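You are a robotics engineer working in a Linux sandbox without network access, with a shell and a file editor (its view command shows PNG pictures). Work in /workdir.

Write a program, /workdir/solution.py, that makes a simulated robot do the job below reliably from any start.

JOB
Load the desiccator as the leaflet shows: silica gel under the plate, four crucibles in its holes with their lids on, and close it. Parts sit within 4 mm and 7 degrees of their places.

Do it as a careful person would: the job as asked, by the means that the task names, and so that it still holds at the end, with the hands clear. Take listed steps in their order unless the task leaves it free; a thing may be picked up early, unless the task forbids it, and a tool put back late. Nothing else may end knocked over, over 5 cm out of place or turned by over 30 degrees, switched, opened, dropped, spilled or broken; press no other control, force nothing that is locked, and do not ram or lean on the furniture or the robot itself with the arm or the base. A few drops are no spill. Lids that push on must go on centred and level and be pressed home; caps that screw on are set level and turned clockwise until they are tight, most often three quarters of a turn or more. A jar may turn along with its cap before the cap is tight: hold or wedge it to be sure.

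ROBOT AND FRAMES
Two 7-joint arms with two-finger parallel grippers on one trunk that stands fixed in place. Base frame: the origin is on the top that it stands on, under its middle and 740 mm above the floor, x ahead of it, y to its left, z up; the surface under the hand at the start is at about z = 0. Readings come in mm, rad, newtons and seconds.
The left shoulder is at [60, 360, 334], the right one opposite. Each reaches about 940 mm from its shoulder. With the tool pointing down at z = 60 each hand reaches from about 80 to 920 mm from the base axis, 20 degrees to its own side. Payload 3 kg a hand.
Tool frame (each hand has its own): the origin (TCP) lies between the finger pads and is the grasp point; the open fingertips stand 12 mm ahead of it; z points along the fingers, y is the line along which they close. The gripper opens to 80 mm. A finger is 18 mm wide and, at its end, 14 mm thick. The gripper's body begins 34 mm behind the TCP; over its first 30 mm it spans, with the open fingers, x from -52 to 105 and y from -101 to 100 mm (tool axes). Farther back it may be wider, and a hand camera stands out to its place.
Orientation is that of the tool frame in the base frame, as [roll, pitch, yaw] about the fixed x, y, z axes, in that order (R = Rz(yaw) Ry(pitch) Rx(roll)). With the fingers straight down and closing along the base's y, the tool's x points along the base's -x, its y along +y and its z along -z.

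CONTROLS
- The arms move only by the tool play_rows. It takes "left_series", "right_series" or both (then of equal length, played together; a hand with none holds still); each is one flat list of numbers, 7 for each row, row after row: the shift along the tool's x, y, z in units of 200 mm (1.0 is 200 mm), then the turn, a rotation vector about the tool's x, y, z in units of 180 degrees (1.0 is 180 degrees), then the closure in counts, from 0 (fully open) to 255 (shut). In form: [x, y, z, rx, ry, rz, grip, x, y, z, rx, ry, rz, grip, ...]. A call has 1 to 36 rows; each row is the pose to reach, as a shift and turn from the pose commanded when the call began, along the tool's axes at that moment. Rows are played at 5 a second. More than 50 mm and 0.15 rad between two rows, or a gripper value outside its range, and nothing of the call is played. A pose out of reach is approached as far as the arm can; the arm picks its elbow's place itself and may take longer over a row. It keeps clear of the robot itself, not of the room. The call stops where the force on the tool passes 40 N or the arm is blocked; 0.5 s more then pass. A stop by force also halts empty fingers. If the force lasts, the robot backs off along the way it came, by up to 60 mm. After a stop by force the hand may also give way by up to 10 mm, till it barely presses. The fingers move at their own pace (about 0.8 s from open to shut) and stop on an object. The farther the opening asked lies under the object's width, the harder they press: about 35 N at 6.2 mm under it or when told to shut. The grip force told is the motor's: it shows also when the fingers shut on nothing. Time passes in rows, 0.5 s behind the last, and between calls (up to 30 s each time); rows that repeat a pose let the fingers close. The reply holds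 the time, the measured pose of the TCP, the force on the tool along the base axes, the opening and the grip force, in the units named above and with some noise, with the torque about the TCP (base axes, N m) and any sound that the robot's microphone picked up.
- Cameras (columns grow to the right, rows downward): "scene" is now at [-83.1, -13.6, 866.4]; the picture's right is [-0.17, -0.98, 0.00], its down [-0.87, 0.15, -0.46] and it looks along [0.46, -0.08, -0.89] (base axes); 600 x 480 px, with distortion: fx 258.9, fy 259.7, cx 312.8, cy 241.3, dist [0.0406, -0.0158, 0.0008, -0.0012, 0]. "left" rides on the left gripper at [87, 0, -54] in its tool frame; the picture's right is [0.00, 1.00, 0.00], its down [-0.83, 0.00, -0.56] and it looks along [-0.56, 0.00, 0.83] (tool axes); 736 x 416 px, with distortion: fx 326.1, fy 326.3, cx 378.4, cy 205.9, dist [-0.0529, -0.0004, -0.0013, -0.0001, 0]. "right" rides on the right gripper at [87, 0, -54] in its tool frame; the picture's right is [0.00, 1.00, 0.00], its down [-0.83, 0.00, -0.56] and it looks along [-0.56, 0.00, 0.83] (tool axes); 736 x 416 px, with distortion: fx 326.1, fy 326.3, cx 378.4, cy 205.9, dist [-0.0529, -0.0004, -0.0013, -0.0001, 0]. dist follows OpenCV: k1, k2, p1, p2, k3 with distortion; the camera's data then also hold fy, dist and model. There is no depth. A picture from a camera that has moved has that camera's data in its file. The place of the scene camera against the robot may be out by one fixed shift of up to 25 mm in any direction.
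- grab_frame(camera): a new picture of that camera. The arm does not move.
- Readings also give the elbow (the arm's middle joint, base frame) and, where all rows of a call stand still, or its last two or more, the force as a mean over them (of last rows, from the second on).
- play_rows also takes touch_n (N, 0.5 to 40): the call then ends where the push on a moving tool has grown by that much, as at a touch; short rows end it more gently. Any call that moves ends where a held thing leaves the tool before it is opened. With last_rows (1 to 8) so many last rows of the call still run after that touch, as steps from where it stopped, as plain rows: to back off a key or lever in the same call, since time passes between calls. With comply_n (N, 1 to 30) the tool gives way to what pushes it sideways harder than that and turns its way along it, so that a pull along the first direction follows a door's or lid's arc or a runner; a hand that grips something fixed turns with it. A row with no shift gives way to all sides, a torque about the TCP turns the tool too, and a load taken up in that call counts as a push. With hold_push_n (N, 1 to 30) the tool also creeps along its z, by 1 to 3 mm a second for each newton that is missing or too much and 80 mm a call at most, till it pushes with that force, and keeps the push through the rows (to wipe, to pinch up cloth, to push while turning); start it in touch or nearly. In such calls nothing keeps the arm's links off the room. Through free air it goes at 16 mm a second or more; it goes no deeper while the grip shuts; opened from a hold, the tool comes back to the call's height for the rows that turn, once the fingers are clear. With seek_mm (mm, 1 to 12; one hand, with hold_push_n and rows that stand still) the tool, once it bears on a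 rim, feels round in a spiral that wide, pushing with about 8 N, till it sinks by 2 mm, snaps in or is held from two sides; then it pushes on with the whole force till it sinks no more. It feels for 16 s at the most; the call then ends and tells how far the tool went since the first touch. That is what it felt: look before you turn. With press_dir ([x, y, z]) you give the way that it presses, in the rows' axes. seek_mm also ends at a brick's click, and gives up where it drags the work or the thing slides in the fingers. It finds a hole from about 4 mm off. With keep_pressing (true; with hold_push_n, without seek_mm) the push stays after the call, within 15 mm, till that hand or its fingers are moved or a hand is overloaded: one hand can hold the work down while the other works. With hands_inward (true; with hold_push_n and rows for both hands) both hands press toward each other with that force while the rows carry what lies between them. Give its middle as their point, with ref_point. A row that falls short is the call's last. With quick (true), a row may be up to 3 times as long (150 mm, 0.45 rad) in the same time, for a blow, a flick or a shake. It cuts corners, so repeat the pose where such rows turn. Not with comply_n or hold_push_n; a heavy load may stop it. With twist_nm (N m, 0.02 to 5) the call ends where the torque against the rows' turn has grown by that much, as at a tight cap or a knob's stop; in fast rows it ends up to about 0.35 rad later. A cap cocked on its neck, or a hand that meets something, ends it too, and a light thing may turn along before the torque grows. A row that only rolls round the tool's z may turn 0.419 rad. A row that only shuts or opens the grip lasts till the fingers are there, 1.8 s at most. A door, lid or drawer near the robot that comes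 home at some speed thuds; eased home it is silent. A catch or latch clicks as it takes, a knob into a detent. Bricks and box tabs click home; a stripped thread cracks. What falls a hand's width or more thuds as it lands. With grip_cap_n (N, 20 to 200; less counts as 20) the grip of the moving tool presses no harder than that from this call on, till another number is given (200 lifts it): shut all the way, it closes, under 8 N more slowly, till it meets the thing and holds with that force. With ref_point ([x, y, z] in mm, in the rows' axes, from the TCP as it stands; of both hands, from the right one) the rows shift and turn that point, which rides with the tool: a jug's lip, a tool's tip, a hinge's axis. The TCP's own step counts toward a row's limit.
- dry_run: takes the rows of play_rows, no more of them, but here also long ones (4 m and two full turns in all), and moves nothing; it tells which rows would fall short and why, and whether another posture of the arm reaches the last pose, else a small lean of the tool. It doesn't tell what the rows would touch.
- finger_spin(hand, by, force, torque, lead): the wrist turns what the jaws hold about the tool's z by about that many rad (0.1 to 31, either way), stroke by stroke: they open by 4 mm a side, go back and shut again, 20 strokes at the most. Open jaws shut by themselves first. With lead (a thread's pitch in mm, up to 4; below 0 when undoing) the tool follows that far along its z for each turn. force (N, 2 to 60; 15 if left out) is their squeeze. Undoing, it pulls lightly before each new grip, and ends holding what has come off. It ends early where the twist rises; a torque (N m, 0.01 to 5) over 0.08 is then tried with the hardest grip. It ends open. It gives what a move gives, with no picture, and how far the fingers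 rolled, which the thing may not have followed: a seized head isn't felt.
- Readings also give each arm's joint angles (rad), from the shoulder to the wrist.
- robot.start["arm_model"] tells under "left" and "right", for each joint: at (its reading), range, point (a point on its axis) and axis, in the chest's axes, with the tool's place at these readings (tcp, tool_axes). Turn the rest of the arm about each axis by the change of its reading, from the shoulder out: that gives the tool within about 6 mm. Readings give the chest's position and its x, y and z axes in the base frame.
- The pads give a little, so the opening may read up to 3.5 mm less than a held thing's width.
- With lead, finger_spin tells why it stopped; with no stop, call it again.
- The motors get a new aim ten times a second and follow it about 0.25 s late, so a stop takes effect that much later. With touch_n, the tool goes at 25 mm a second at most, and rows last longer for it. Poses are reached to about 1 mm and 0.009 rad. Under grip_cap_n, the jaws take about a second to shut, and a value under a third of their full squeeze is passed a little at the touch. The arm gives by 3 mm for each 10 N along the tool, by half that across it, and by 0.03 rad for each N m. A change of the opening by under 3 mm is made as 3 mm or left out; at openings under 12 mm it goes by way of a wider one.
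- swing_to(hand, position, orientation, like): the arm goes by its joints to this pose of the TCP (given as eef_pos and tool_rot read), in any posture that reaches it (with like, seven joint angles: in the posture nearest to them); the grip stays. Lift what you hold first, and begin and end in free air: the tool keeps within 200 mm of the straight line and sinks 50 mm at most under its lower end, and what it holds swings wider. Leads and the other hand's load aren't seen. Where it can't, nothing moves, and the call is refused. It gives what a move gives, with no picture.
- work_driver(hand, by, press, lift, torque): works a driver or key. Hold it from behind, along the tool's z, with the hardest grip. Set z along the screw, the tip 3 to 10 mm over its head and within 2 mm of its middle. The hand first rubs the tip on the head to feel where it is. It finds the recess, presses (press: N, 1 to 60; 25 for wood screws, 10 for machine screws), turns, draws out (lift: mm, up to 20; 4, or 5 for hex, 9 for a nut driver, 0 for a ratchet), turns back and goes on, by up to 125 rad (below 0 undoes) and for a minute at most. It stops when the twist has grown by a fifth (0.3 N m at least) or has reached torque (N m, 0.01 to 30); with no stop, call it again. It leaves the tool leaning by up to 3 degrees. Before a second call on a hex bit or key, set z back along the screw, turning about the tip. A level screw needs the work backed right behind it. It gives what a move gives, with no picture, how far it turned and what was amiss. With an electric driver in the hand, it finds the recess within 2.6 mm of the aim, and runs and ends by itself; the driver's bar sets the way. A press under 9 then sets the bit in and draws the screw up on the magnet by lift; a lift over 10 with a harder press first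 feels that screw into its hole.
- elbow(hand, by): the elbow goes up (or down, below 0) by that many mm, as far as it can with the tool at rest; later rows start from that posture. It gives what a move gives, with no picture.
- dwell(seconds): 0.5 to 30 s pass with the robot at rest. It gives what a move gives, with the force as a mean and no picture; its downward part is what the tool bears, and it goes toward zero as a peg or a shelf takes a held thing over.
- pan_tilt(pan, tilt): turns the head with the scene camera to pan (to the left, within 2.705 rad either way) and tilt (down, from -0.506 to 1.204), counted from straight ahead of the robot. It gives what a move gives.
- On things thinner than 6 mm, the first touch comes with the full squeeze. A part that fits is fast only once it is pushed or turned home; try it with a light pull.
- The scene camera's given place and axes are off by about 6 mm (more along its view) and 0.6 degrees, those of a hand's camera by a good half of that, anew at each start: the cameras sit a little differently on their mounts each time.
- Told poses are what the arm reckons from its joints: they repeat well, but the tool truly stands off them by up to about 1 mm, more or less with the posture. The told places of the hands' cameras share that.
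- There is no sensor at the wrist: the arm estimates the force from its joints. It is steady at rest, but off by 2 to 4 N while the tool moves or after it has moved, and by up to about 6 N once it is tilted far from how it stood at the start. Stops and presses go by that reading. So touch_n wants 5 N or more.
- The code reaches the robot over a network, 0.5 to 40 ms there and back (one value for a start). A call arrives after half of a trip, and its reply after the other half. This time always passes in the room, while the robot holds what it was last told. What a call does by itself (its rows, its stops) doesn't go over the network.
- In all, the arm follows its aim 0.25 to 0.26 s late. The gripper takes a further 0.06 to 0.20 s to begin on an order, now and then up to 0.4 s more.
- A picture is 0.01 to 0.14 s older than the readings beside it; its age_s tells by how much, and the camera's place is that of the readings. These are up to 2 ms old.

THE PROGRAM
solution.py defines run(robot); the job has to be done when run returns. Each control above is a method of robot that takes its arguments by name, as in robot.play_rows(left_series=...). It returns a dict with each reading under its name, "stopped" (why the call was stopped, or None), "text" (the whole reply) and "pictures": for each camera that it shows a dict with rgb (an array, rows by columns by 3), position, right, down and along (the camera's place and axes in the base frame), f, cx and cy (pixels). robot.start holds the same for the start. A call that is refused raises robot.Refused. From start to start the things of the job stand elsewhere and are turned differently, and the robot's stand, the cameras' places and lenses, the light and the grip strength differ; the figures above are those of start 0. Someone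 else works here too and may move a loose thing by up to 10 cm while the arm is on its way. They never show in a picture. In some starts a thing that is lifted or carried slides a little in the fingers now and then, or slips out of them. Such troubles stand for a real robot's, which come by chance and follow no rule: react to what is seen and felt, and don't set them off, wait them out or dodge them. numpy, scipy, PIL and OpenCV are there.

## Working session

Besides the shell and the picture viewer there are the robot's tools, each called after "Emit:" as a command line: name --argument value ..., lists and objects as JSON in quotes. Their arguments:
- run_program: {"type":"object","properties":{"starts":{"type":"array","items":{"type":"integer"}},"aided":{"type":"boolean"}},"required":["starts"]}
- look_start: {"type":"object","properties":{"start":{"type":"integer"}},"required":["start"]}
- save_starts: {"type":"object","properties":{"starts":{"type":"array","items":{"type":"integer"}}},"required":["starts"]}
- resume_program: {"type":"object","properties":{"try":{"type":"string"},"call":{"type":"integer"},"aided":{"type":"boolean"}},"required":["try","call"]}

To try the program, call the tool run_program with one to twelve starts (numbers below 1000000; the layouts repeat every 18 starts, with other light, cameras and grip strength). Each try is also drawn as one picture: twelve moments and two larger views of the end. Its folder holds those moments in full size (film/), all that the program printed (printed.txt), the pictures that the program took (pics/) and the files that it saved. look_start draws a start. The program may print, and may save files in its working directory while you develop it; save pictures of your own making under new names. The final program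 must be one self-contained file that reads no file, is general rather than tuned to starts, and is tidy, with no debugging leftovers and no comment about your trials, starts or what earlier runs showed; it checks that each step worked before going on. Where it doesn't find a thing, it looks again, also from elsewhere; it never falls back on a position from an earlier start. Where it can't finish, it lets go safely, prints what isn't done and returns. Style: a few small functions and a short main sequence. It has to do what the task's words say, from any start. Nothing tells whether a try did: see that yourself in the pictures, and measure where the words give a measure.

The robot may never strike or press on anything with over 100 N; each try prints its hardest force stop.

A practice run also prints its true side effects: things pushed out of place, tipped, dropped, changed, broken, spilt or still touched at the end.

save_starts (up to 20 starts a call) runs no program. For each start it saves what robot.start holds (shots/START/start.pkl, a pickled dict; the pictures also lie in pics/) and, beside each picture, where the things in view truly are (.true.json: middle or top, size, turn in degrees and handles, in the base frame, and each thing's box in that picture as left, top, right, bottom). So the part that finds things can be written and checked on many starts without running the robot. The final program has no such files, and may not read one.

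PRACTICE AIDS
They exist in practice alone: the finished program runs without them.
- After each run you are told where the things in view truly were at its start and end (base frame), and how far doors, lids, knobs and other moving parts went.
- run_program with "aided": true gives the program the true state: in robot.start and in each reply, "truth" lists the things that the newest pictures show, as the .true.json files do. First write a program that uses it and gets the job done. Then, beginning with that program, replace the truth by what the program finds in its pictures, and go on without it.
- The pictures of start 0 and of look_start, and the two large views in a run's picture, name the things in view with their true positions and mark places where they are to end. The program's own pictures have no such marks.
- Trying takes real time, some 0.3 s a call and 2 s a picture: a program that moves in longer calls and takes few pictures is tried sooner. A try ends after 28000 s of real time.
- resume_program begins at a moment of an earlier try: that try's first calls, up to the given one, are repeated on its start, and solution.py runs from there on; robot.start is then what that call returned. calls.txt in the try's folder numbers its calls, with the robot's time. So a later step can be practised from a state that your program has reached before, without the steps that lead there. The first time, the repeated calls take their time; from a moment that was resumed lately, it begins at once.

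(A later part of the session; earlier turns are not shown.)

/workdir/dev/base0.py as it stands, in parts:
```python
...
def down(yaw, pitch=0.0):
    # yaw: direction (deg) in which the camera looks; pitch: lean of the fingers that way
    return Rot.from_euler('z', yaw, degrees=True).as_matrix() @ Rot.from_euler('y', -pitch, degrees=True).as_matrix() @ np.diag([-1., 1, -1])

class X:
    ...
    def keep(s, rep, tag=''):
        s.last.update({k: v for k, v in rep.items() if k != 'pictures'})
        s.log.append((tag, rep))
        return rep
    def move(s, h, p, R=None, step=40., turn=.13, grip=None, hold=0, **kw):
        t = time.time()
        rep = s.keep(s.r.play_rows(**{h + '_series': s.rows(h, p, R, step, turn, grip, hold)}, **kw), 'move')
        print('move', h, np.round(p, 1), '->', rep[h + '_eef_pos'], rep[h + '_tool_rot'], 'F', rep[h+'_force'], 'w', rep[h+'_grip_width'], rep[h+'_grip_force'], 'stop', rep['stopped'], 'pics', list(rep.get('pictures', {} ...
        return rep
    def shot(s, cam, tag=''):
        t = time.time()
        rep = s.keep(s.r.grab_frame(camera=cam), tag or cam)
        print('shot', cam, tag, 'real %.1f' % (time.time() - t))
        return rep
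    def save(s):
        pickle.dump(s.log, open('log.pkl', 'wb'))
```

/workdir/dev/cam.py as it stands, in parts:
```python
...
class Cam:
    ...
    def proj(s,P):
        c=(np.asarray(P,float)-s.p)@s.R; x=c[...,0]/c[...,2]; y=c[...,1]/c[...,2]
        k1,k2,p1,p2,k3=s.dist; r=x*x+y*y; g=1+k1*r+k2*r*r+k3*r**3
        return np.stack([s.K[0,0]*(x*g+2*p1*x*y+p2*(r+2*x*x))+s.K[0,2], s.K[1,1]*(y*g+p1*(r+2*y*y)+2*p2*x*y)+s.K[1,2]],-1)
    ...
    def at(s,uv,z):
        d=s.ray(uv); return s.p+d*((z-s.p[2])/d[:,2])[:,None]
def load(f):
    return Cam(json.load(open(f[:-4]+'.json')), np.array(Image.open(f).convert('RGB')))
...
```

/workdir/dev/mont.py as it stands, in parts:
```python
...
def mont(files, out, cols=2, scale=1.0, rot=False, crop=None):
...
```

View /tmp/a.png

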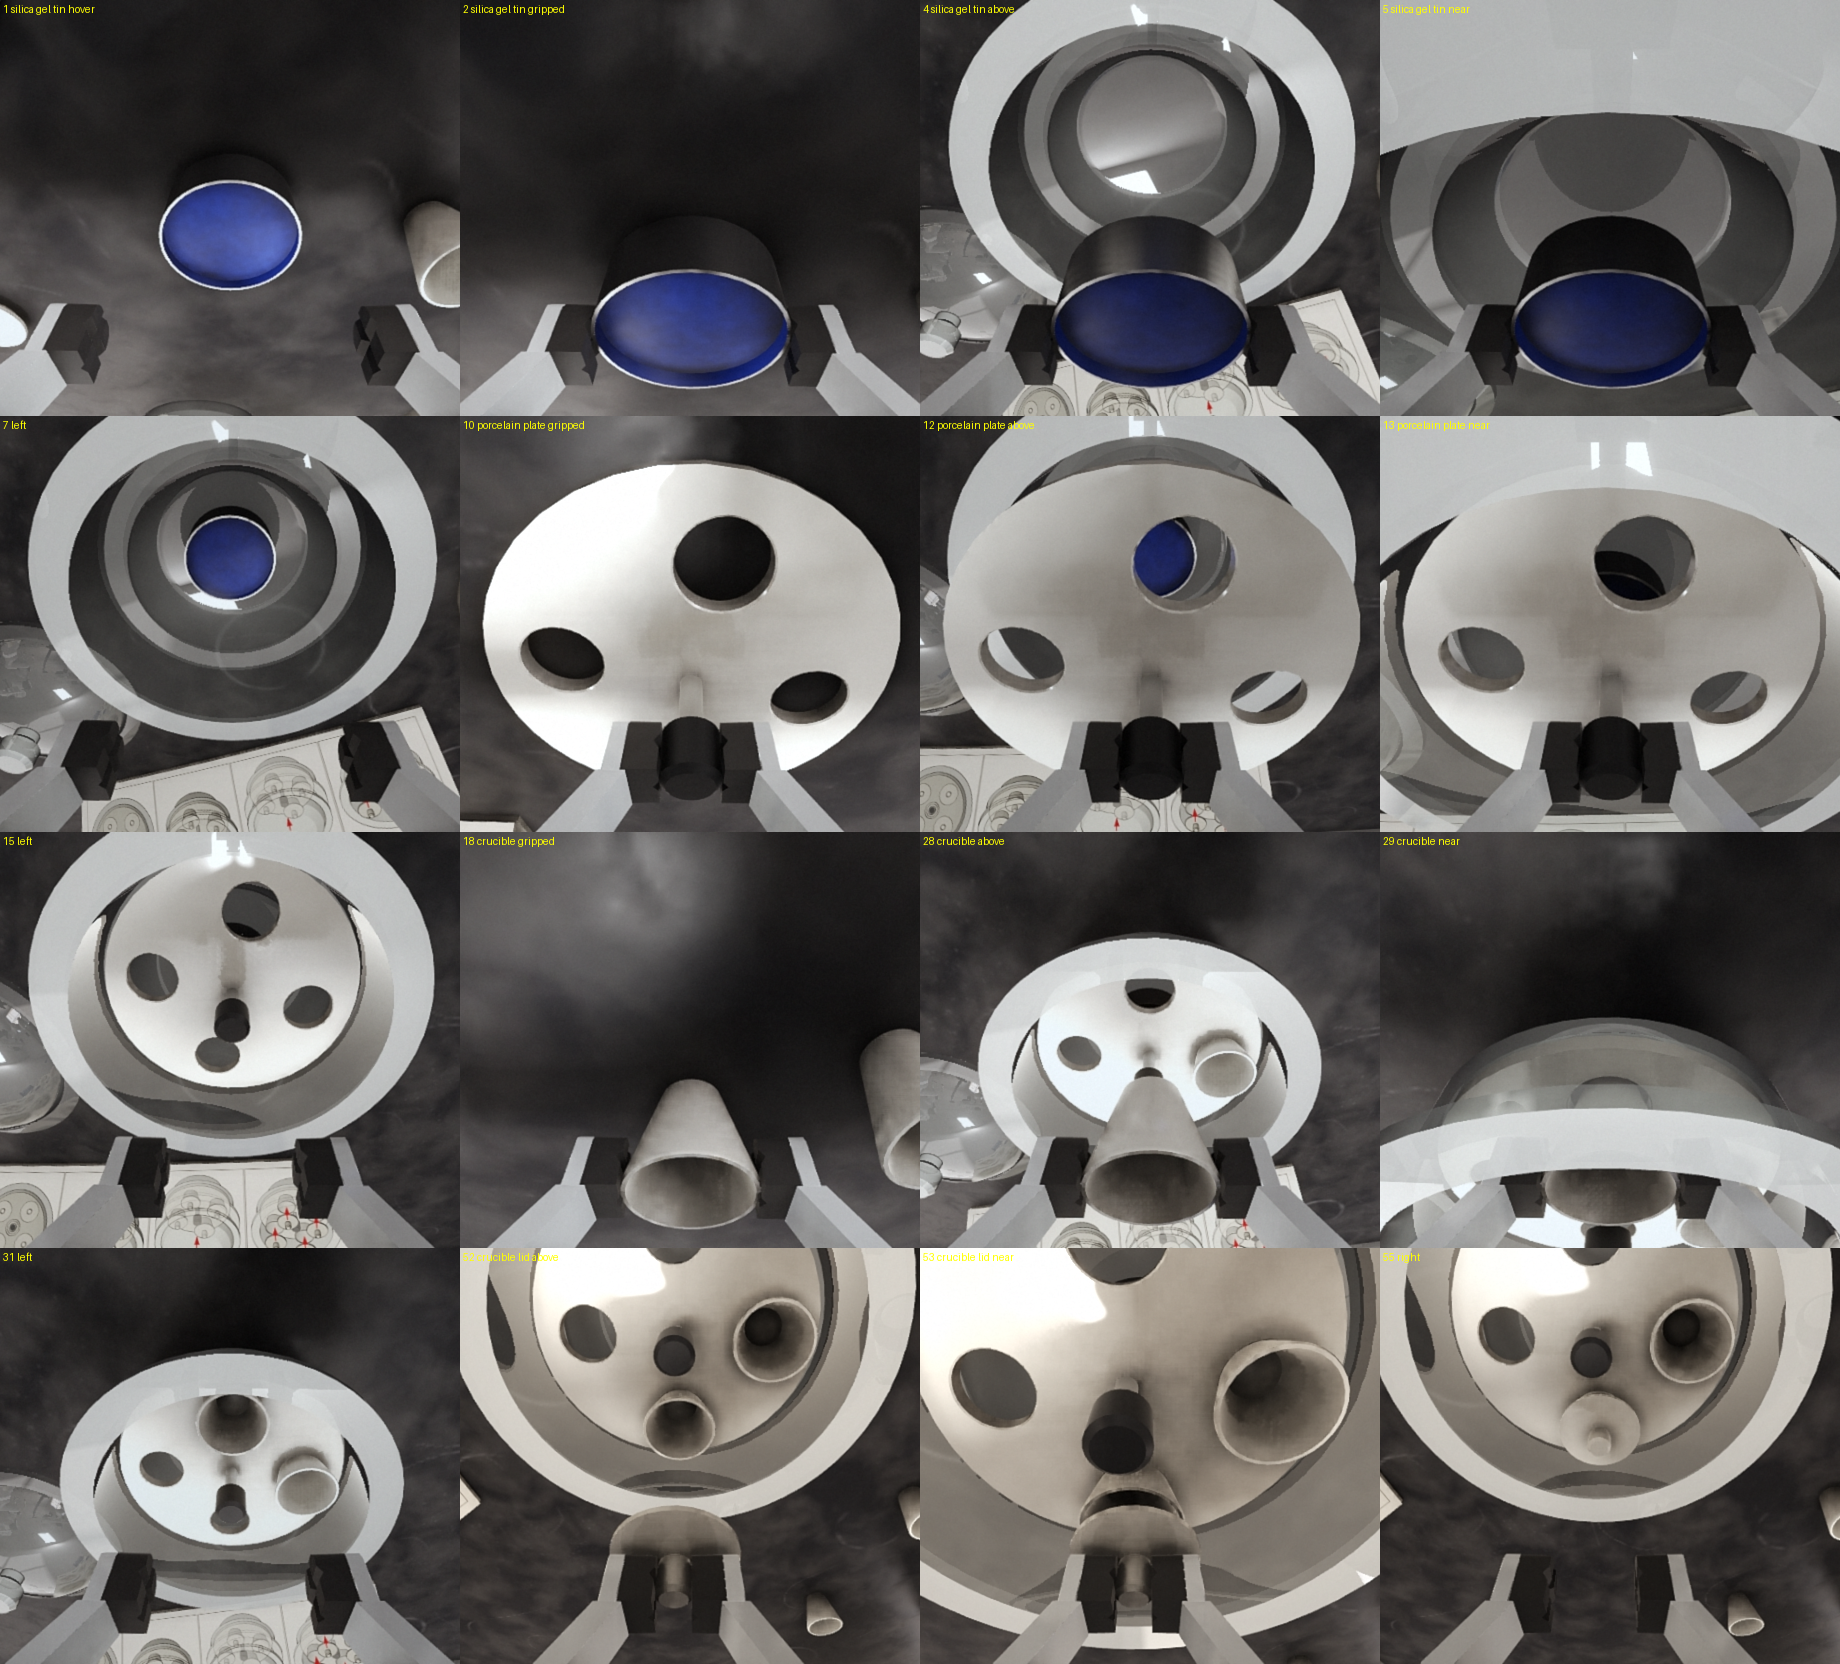

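```bash
cd /workdir; cat > dev/kin0.py <<'E'
import numpy as np
LIM = np.array([[-2.86234, 2.86234], [-1.72788, 1.72788], [-2.86234, 2.86234], [0.10472, 3.03687], [-2.86234, 2.86234], [-0.57596, 3.12414], [-3.64774, 2.07694]])
SIDE = {'left': np.array([1., -1, 1]), 'right': np.ones(3)}
SH = np.array([60., -360, 334])
def rz(a):
    c, s, o = np.cos(a), np.sin(a), np.zeros_like(a)
    return np.stack([c, -s, o, s, c, o, o, o, o + 1], -1).reshape(np.shape(a) + (3, 3))
def ry(a):
    c, s, o = np.cos(a), np.sin(a), np.zeros_like(a)
    return np.stack([c, o, s, o, o + 1, o, -s, o, c], -1).reshape(np.shape(a) + (3, 3))
def frames(h, q):
    m = SIDE[h]; p = np.broadcast_to(SH, q.shape[:-1] + (3,)); R = np.eye(3); out = []
    for i, off in enumerate([(0, 0, 0), (0, 0, 0), (82.5, 0, 316), (-82.5, 0, 384), (0, 0, 0), (-88, 0, 207), (0, 0, 0)]):
        R = R @ (ry if i % 2 else rz)(q[..., i]); out.append((p * m, m[:, None] * R)); p = p + R @ np.array(off, float)
    out[-1] = (out[-1][0], out[-1][1] * m)
    return out
def ik(h, p, R, n=90):
    m = SIDE[h]; q7 = np.tile(np.linspace(*LIM[6], n), 4); e6 = np.repeat([1, -1, 1, -1], n); e2 = np.repeat([1, 1, -1, -1], n)
    R6 = (m[:, None] * R * m) @ rz(-q7); d = p * m - SH - R6 @ [-88., 0, 207]
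    a, b = np.array([82.5, 0, 316]), np.array([-82.5, 0, 384])
    with np.errstate(invalid='ignore'):
        q4 = 0.46700 + np.arccos(((d * d).sum(1) - a @ a - b @ b) / (2 * np.sqrt(a @ a * (b @ b))))
        v = ry(-q4) @ a + b; u = np.einsum('nji,nj->ni', R6, d)
        q6 = np.arctan2(-u[:, 0], u[:, 2]) + e6 * np.arccos(v[:, 2] / np.hypot(u[:, 0], u[:, 2]))
    w = np.einsum('nij,nj->ni', ry(q6), u) * np.sign(v[:, :1]); q5 = -np.arctan2(w[:, 1], w[:, 0])
    R3 = R6 @ ry(-q6) @ rz(-q5) @ ry(-q4)
    q = np.c_[np.arctan2(e2 * R3[:, 1, 2], e2 * R3[:, 0, 2]), e2 * np.arccos(R3[:, 2, 2].clip(-1, 1)), np.arctan2(e2 * R3[:, 2, 1], -e2 * R3[:, 2, 0]), q4, q5, (q6 + 1.8) % (2 * np.pi) - 1.8, q7]
    return q[((q > LIM[:, 0]) & (q < LIM[:, 1])).all(1)]
E
cat > /tmp/t.py <<'E'
import sys,pickle; sys.path.insert(0,'/workdir/dev')
from kin0 import *
from base0 import down, Rot
L=pickle.load(open('/workdir/runs/005_start1/log.pkl','rb'))
err=[]
for t,r in L:
    if 'clock' in r:
        for h in SIDE:
            q=np.array(r[h+'_joint angles']); p,R=frames(h,q)[-1]
            err.append(np.r_[p-r[h+'_eef_pos'],Rot.from_matrix(R.T@Rot.from_euler('xyz',r[h+'_tool_rot']).as_matrix()).as_rotvec()*1000])
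err=np.array(err); print(err.mean(0).round(2),abs(err).max(0).round(2))
np.set_printoptions(precision=2,suppress=True,linewidth=150)
for h in SIDE:
    R=down(30,10); Q=ik(h,np.array([400,100,50.]),R); p,R2=frames(h,Q)[-1]; print(len(Q),abs(p-[400,100,50]).max(),abs(R2-R).max())
# reach of the right arm alone (joint limits only)
for pt in [(98,-243),(82,-182),(216,-335),(208,-356),(162,-274),(204,-535)]:
    for lean in (0,15,30,45):
        best=[]
        for yaw in range(-180,180,15):
            Q=ik('right',np.array([*pt,24.]),down(yaw,lean))
            if len(Q):
                mg=np.minimum(Q-LIM[:,0],LIM[:,1]-Q).min(1); k=mg.argmax(); best.append((mg[k],yaw,Q[k],frames('right',Q[k])[3][0]))
        if best:
            b=max(best,key=lambda b:b[0]); print(pt,lean,len(best),'margin %.2f'%b[0],*b[1:])
E
python3 /tmp/t.py
cat dev/base0.py dev/kin0.py > solution.py; cat >> solution.py <<'E'

def run(robot):
    x = X(robot)
    np.set_printoptions(precision=2, suppress=True, linewidth=150)
    def swing(h, p, R, like=None):
        t = time.time(); c = x.last['clock']; q0 = np.array(x.last[h + '_joint angles'])
        kw = {} if like is None else dict(like=[float(v) for v in like])
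        try:
            rep = x.keep(robot.swing_to(hand=h, position=[float(v) for v in p], orientation=Rot.from_matrix(R).as_euler('xyz').tolist(), **kw))
        except robot.Refused as e:
            print('REFUSED', e); return
        q = np.array(rep[h + '_joint angles'])
        print('swing', h, p, rep[h + '_eef_pos'], 'like', like, 'got', q, 'dq %.2f' % abs(q - q0).max(), 'dt %.1f' % (rep['clock'] - c), 'real %.1f' % (time.time() - t), rep['stopped'], [k for k in rep if k not in robot.start])
    def q(h): print('    q', np.array(x.last[h + '_joint angles']), x.last[h + '_elbow'])
    swing('right', [400, -120, 260], down(0))
    for k, (p, yaw, pitch) in enumerate([([400, 130, 250], -90, 56), ([420, 90, 200], -90, 70)]):
        swing('left', p, down(yaw, pitch)); x.shot('left')
    swing('right', [400, -120, 260], down(90)); x.shot('left')
    swing('right', [400, -120, 260], down(-90)); x.shot('left')
    swing('left', [400, 450, 300], down(0))
    p = np.array([400, -150, 200.]); Q = ik('right', p, down(0))
    for sw in (-.9, .9):
        k = np.argmin(abs(Q[:, 4] - sw) + .2 * abs(Q[:, 0]))
        swing('right', p, down(0), Q[k])
        for z in (200, 170, 200, 170):
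            x.move('right', [400, -150, z], down(0), step=10, hold=2); q('right')
    for p, yaw, lean in [((204, -535, 120), -50, 0), ((216, -335, 120), 180, 30), ((216, -335, 120), 180, 0)]:
        p = np.array(p, float); Q = ik('right', p, down(yaw, lean))
        if not len(Q): print('none', p); continue
        k = np.minimum(Q - LIM[:, 0], LIM[:, 1] - Q).min(1).argmax()
        swing('right', p, down(yaw, lean), Q[k]); x.shot('scene')
    x.save()
E
```

```text
[ 0.04 -0.07  0.05  0.08 -0.16  0.31] [1.   1.17 0.87 2.64 2.79 3.06]
76 0.000804867426296596 5.841085659713563e-16
42 0.0007657938629677119 4.996003610813204e-16
(98, -243) 0 24 margin 0.04 90 [ 1.64  0.24 -0.13  2.99  2.82  0.1  -2.88] [  60.04 -203.79  620.81]
(98, -243) 15 17 margin 0.21 -105 [ 1.47  0.42 -0.37  2.83 -2.65 -0.2  -0.69] [ 109.71 -165.44  591.56]
(98, -243) 30 19 margin 0.26 -180 [-0.07  0.7   0.79  2.77  2.6  -0.31  1.24] [ 312.45 -319.63  537.23]
(98, -243) 45 24 margin 0.25 0 [ 0.08 -0.97  2.36  2.77 -2.57 -0.33 -1.27] [-238.08 -326.42  463.16]
(82, -182) 0 24 margin 0.19 15 [ 1.65  0.28  0.02  2.85  2.67 -0.01 -1.27] [  44.95 -192.98  614.25]
(82, -182) 15 24 margin 0.31 -45 [ 2.25  0.5  -0.74  2.73 -2.55 -0.25 -1.4 ] [ -27.1  -165.53  581.5 ]
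(82, -182) 30 20 margin 0.28 0 [-0.21 -0.73  2.21  2.75 -2.57 -0.2  -1.65] [-168.17 -243.4   536.5 ]
(82, -182) 45 24 margin 0.33 -90 [-0.17  1.29  1.16  2.7  -1.21  1.65 -2.3 ] [ 381.13 -338.22  389.32]
(216, -335) 0 24 margin 0.13 -150 [-0.12  0.27  0.05  2.9  -2.73  0.03 -1.01] [ 222.   -375.61  617.15]
(216, -335) 15 20 margin 0.29 -150 [ 0.14  0.44  0.29  2.75  2.57 -0.28  0.47] [ 260.19 -307.9   586.73]
(216, -335) 30 20 margin 0.29 105 [-0.93  0.61  0.24  2.75 -2.56 -0.28  0.02] [ 223.57 -544.39  548.26]
(216, -335) 45 24 margin 0.29 -60 [ 2.07  1.   -0.85  2.74 -2.58 -0.29 -1.4 ] [-28.48 -71.12 458.03]
(208, -356) 0 24 margin 0.11 45 [-0.28  0.26  0.07  2.93 -2.75  0.05  1.76] [ 215.82 -399.22  618.33]
(208, -356) 15 19 margin 0.27 -180 [ 0.27  0.44 -0.42  2.76 -2.59 -0.27 -0.69] [ 265.26 -337.79  587.06]
(208, -356) 30 19 margin 0.26 -90 [ 1.24  0.61 -0.29  2.78  2.6  -0.24 -0.05] [ 162.03 -134.02  546.57]
(208, -356) 45 24 margin 0.25 -165 [-1.67  1.41  1.15  2.78 -1.33  1.8  -2.3 ] [ 103.19 -683.2   352.44]
(162, -274) 0 24 margin 0.07 15 [ 1.05  0.25 -0.11  2.97  2.79  0.08 -2.1 ] [ 145.59 -227.26  619.86]
(162, -274) 15 18 margin 0.23 -150 [ 0.37  0.43  0.44  2.8   2.63 -0.23  0.79] [ 234.23 -255.4   589.66]
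(162, -274) 30 19 margin 0.26 -60 [ 2.1   0.71 -0.83  2.78 -2.6  -0.28 -1.33] [ -13.71 -115.    536.99]
(162, -274) 45 24 margin 0.27 -30 [ 2.35  0.84 -0.22  2.77  2.56 -0.31  0.15] [-129.9  -141.42  485.08]
(204, -535) 0 24 margin 0.31 150 [-0.91  0.33 -0.18  2.73 -2.55 -0.1  -1.14] [ 159.97 -510.93  605.82]
(204, -535) 15 24 margin 0.35 45 [-1.58  0.45  0.22  2.68 -2.49 -0.2   0.34] [  77.02 -570.29  583.3 ]
(204, -535) 30 22 margin 0.34 30 [-2.09  0.66  0.45  2.66 -2.49 -0.24  0.28] [ -34.93 -596.44  538.32]
(204, -535) 45 24 margin 0.46 135 [-2.34  1.17  1.15  2.58 -1.07  1.54 -2.36] [ -98.15 -630.65  425.66]
```

Emit:
run_program --starts '[0]'

```text
start 0: the program ran to its end; ended at 40 s after 26 calls; force stops 0; side effects: none; picture: runs/006_start0/film.png
truly, at the start (base frame, mm): glass desiccator middle [354.0, -130.0, 46.0], turned 90.0 degrees; silica gel tin middle [500.0, -183.0, 12.0], turned -169.0 degrees; porcelain plate middle [409.0, 69.0, 24.0], turned 16.0 degrees; crucible middle [465.0, 332.0, 19.0], turned -85.0 degrees; crucible lid middle [98.0, -243.0, 12.0], turned -106.0 degrees; crucible middle [182.0, -22.0, 19.0], turned 146.0 degrees; crucible lid middle [181.0, -153.0, 12.0], turned 132.0 degrees; crucible middle [696.0, 93.0, 19.0], turned -38.0 degrees; crucible lid middle [417.0, -547.0, 12.0], turned 61.0 degrees; crucible middle [390.0, 217.0, 19.0], turned 111.0 degrees; desiccator lid middle [401.0, -343.0, 38.0], turned 82.0 degrees; leaflet middle [694.0, -199.0, 133.0], turned -93.0 degrees
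truly, at the end (base frame, mm): glass desiccator middle [354.0, -130.0, 46.0], turned 90.0 degrees; silica gel tin middle [500.0, -183.0, 12.0], turned -169.0 degrees; porcelain plate middle [409.0, 69.0, 24.0], turned 16.0 degrees; crucible middle [465.0, 332.0, 19.0], turned -85.0 degrees; crucible lid middle [98.0, -243.0, 12.0], turned -106.0 degrees; crucible middle [182.0, -22.0, 19.0], turned 146.0 degrees; crucible lid middle [181.0, -153.0, 12.0], turned 132.0 degrees; crucible middle [696.0, 93.0, 19.0], turned -38.0 degrees; crucible lid middle [417.0, -547.0, 12.0], turned 61.0 degrees; crucible lid middle [204.0, -535.0, 12.0], turned -67.0 degrees; desiccator lid middle [401.0, -343.0, 38.0], turned 82.0 degrees
  0.72  1.26 -0.86] dq 1.78 dt 3.4 real 2.0 None []
swing right [ 400. -150.  200.] [400.4, -150.4, 199.6] like [-1.35  0.69  1.84  2.64 -0.86  0.93  1.18] got [-1.35  0.68  1.85  2.64 -0.85  0.93  1.17] dq 1.78 dt 3.3 real 1.9 None []
move right [ 400 -150  200] -> [399.5, -149.9, 200.2] [-3.14, -0.002, 3.141] F [0.6, -0.6, -0.3] w 80.0 0.2 stop None pics [] clock 21.7 real 0.9
    q [-1.35  0.68  1.85  2.64 -0.85  0.93  1.17] [176.1, -519.9, 594.0]
move right [ 400 -150  170] -> [400.4, -149.5, 170.0] [3.138, 0.007, -3.142] F [0.8, 0.2, 0.3] w 80.0 0.0 stop None pics [] clock 23.4 real 1.0
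    q [-1.28  0.62  1.73  2.66 -0.9   0.82  1.19] [188.1, -501.9, 599.0]
move right [ 400 -150  200] -> [399.9, -150.1, 200.2] [-3.14, -0.002, -3.141] F [-1.0, 0.3, -0.4] w 80.0 0.1 stop None pics [] clock 25.1 real 1.0
    q [-1.36  0.68  1.85  2.64 -0.85  0.93  1.17] [176.0, -519.0, 594.9]
move right [ 400 -150  170] -> [400.1, -150.4, 170.0] [-3.14, -0.002, -3.141] F [-0.9, -1.6, 0.7] w 80.0 0.1 stop None pics [] clock 26.9 real 1.0
    q [-1.28  0.62  1.73  2.65 -0.89  0.83  1.18] [188.0, -501.0, 599.0]
swing right [ 400. -150.  200.] [399.7, -149.9, 200.4] like [-0.71 -0.75  1.32  2.63  0.92  0.98 -0.11] got [-0.69 -0.7   1.3   2.63  0.87  0.95 -0.07] dq 1.76 dt 3.1 real 2.1 None []
move right [ 400 -150  200] -> [400.5, -149.9, 199.2] [-3.138, -0.004, 3.14] F [0.4, -1.0, -0.4] w 80.0 0.0 stop None pics [] clock 31.1 real 0.7
    q [-0.69 -0.7   1.31  2.63  0.87  0.94 -0.07] [-32.1, -179.1, 589.9]
move right [ 400 -150  170] -> [399.9, -149.9, 170.4] [3.138, 0.005, -3.136] F [1.0, -1.0, 0.8] w 80.0 0.0 stop None pics [] clock 32.6 real 0.9
    q [-0.76 -0.64  1.41  2.66  0.92  0.83 -0.1 ] [-13.2, -179.0, 596.0]
move right [ 400 -150  200] -> [399.8, -149.6, 200.1] [-3.14, 0.002, 3.14] F [0.4, -1.3, 0.9] w 80.0 0.1 stop None pics [] clock 34.1 real 1.1
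    q [-0.69 -0.7   1.3   2.64  0.87  0.94 -0.07] [-34.0, -179.9, 589.9]
move right [ 400 -150  170] -> [399.6, -150.5, 170.1] [-3.14, 0.0, 3.14] F [1.0, -0.7, 0.6] w 80.0 0.0 stop None pics [] clock 35.8 real 0.9
    q [-0.76 -0.64  1.42  2.65  0.91  0.84 -0.09] [-13.1, -178.2, 595.1]
swing right [ 204. -535.  120.] [203.4, -534.7, 119.7] like [-2.31  0.17  1.57  2.75  2.72 -0.43 -2.62] got [-2.31  0.22  1.6   2.76  2.62 -0.45 -2.5 ] dq 2.41 dt 4.0 real 2.2 None []
shot scene  real 0.7
REFUSED it found no way there; nothing moved
shot scene  real 0.5
REFUSED it found no way there; nothing moved
shot scene  real 0.5
```

```bash
cd /workdir; head -12 runs/006_start0/printed.txt | cut -c1-220; P=runs/006_start0/pics; python3 -c "
import sys,glob; sys.path.insert(0,'dev'); from mont import mont
f=sorted(glob.glob('$P/*_left.png'))[1:]
mont(f,'/tmp/a.png',2,1.3,True)
"
```

```text
swing right [400, -120, 260] [400.2, -120.4, 260.3] like None got [ 0.48 -0.3   0.13  2.6   0.06  0.84  0.56] dq 0.88 dt 2.2 real 1.2 None []
swing left [400, 130, 250] [400.3, 130.4, 250.3] like None got [ 0.39 -0.31 -0.06  2.77  1.37  0.91 -2.29] dq 2.44 dt 4.0 real 2.1 None []
shot left  real 1.4
swing left [420, 90, 200] [420.5, 89.5, 199.8] like None got [ 0.41  0.01 -0.1   2.66  1.68  1.12 -2.64] dq 0.35 dt 1.2 real 0.8 None []
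shot left  real 0.7
swing right [400, -120, 260] [400.3, -120.1, 260.0] like None got [ 1.32 -0.39 -0.71  2.58 -0.32  0.88 -0.71] dq 1.29 dt 2.5 real 1.6 None []
shot left  real 0.6
swing right [400, -120, 260] [400.2, -119.7, 260.1] like None got [-0.7  -0.93  1.23  2.52  0.92  1.24  1.49] dq 2.21 dt 4.0 real 2.4 None []
shot left  real 0.7
swing left [400, 450, 300] [399.8, 450.2, 299.5] like None got [-1.24 -0.94  0.9   2.67  0.72  1.26 -0.86] dq 1.78 dt 3.4 real 2.0 None []
swing right [ 400. -150.  200.] [400.4, -150.4, 199.6] like [-1.35  0.69  1.84  2.64 -0.86  0.93  1.18] got [-1.35  0.68  1.85  2.64 -0.85  0.93  1.17] dq 1.78 dt 3.3 real 1.9 None []
move right [ 400 -150  200] -> [399.5, -149.9, 200.2] [-3.14, -0.002, 3.141] F [0.6, -0.6, -0.3] w 80.0 0.2 stop None pics [] clock 21.7 real 0.9
```

View /tmp/a.png

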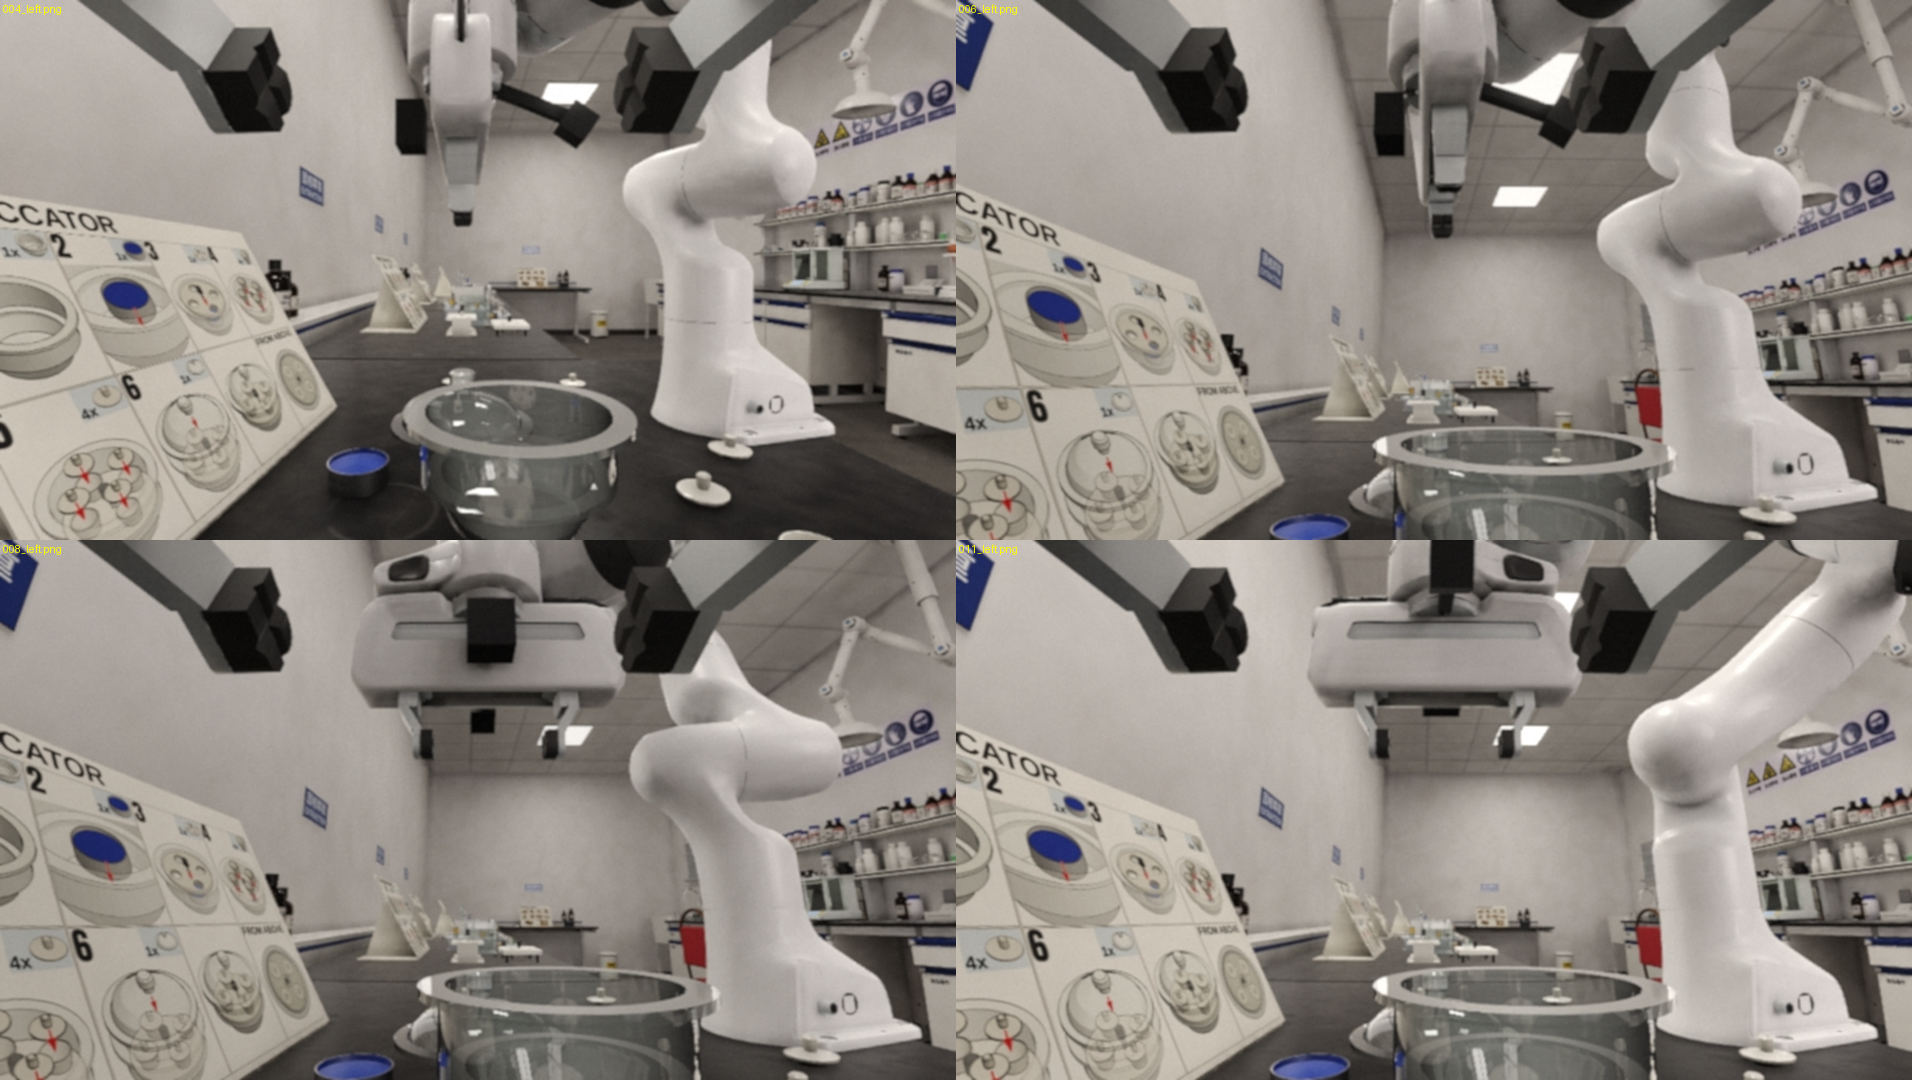

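```bash
cd /workdir; cat >> dev/kin0.py <<'E'
LINKS = [  # x, y, z, radius in each joint's frame
    [(0, -15, -110, 58), (0, -45, -55, 58), (0, -72, 0, 58), (0, -20, 0, 58)],
    [(0, 25, 0, 58), (0, 72, 0, 58), (0, 45, 55, 58), (0, 15, 110, 58), (0, 0, 165, 58)],
    [(0, 0, 220, 58), (40, 25, 270, 58), (82, 54, 316, 58)],
    [(0, -54, 0, 58), (-40, -25, 48, 58), (-82, 0, 95, 58)],
    [(0, 0, -235, 58), (0, 20, -185, 55), (0, 65, -130, 38), (0, 85, -70, 38), (0, 78, 0, 54)],
    [(0, 0, 0, 54), (-44, 0, -25, 50), (-88, 0, -36, 48), (-88, 0, 20, 48)],
    [(0, 0, -130, 46), (0, -62, -124, 28)]]
def spheres(h, q):
    F = frames(h, q); out = []; rad = []
    for i, ((p, R), L) in enumerate(zip(F, LINKS)):
        L = np.array(L, float); loc = L[:, :3] * (SIDE[h] if i < 6 else 1)
        out.append(p[..., None, :] + loc @ np.swapaxes(R, -1, -2)); rad += list(L[:, 3])
    return np.concatenate(out, -2), np.array(rad)
E
cat > /tmp/t.py <<'E'
import sys,pickle; sys.path.insert(0,'/workdir/dev')
from kin0 import *
from cam import *
def ov(cam,st,sc):
    im=cv2.resize(cam.rgb,None,fx=sc,fy=sc,interpolation=cv2.INTER_CUBIC)
    for h in SIDE:
        C,r=spheres(h,np.array(st[h+'_joint angles']))
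        for c,rr in zip(C,r):
            d=c-cam.p; D=np.linalg.norm(d)
            if d@cam.R[:,2]<90: continue
            u=np.cross(d,[0,1,.3]); u/=np.linalg.norm(u); v=np.cross(d/D,u); a=np.linspace(0,6.283,40)[:,None]
            P=c-d/D*rr*rr/D+rr*np.sqrt(1-(rr/D)**2)*(np.cos(a)*u+np.sin(a)*v); U=cam.proj(P)
            if abs(U).max()<1500: cv2.polylines(im,[((U+.5)*sc).astype(np.int32)],True,(255,0,0),1)
    return im
out=[]
for s in (0,17):
    st=pickle.load(open(f'/workdir/shots/{s}/start.pkl','rb')); c=Cam(st['pictures']['scene'])
    T=json.load(open(f'/workdir/shots/{s}/pics/000_scene.true.json'))['things']
    d=np.mean([np.array(t['centre'])-c.at([(t['box'][0]+t['box'][2])/2,(t['box'][1]+t['box'][3])/2],t['centre'][2])[0] for t in T if 'cruc' in t['name']],0); c.p+=d; print(d)
    out.append(ov(c,st,1.6))
Image.fromarray(np.hstack(out)).save('/tmp/a.png')
E
python3 /tmp/t.py
```

```text
[ 12.86401085 -22.98367379   0.        ]
[  3.84970825 -23.2586985    0.        ]
```

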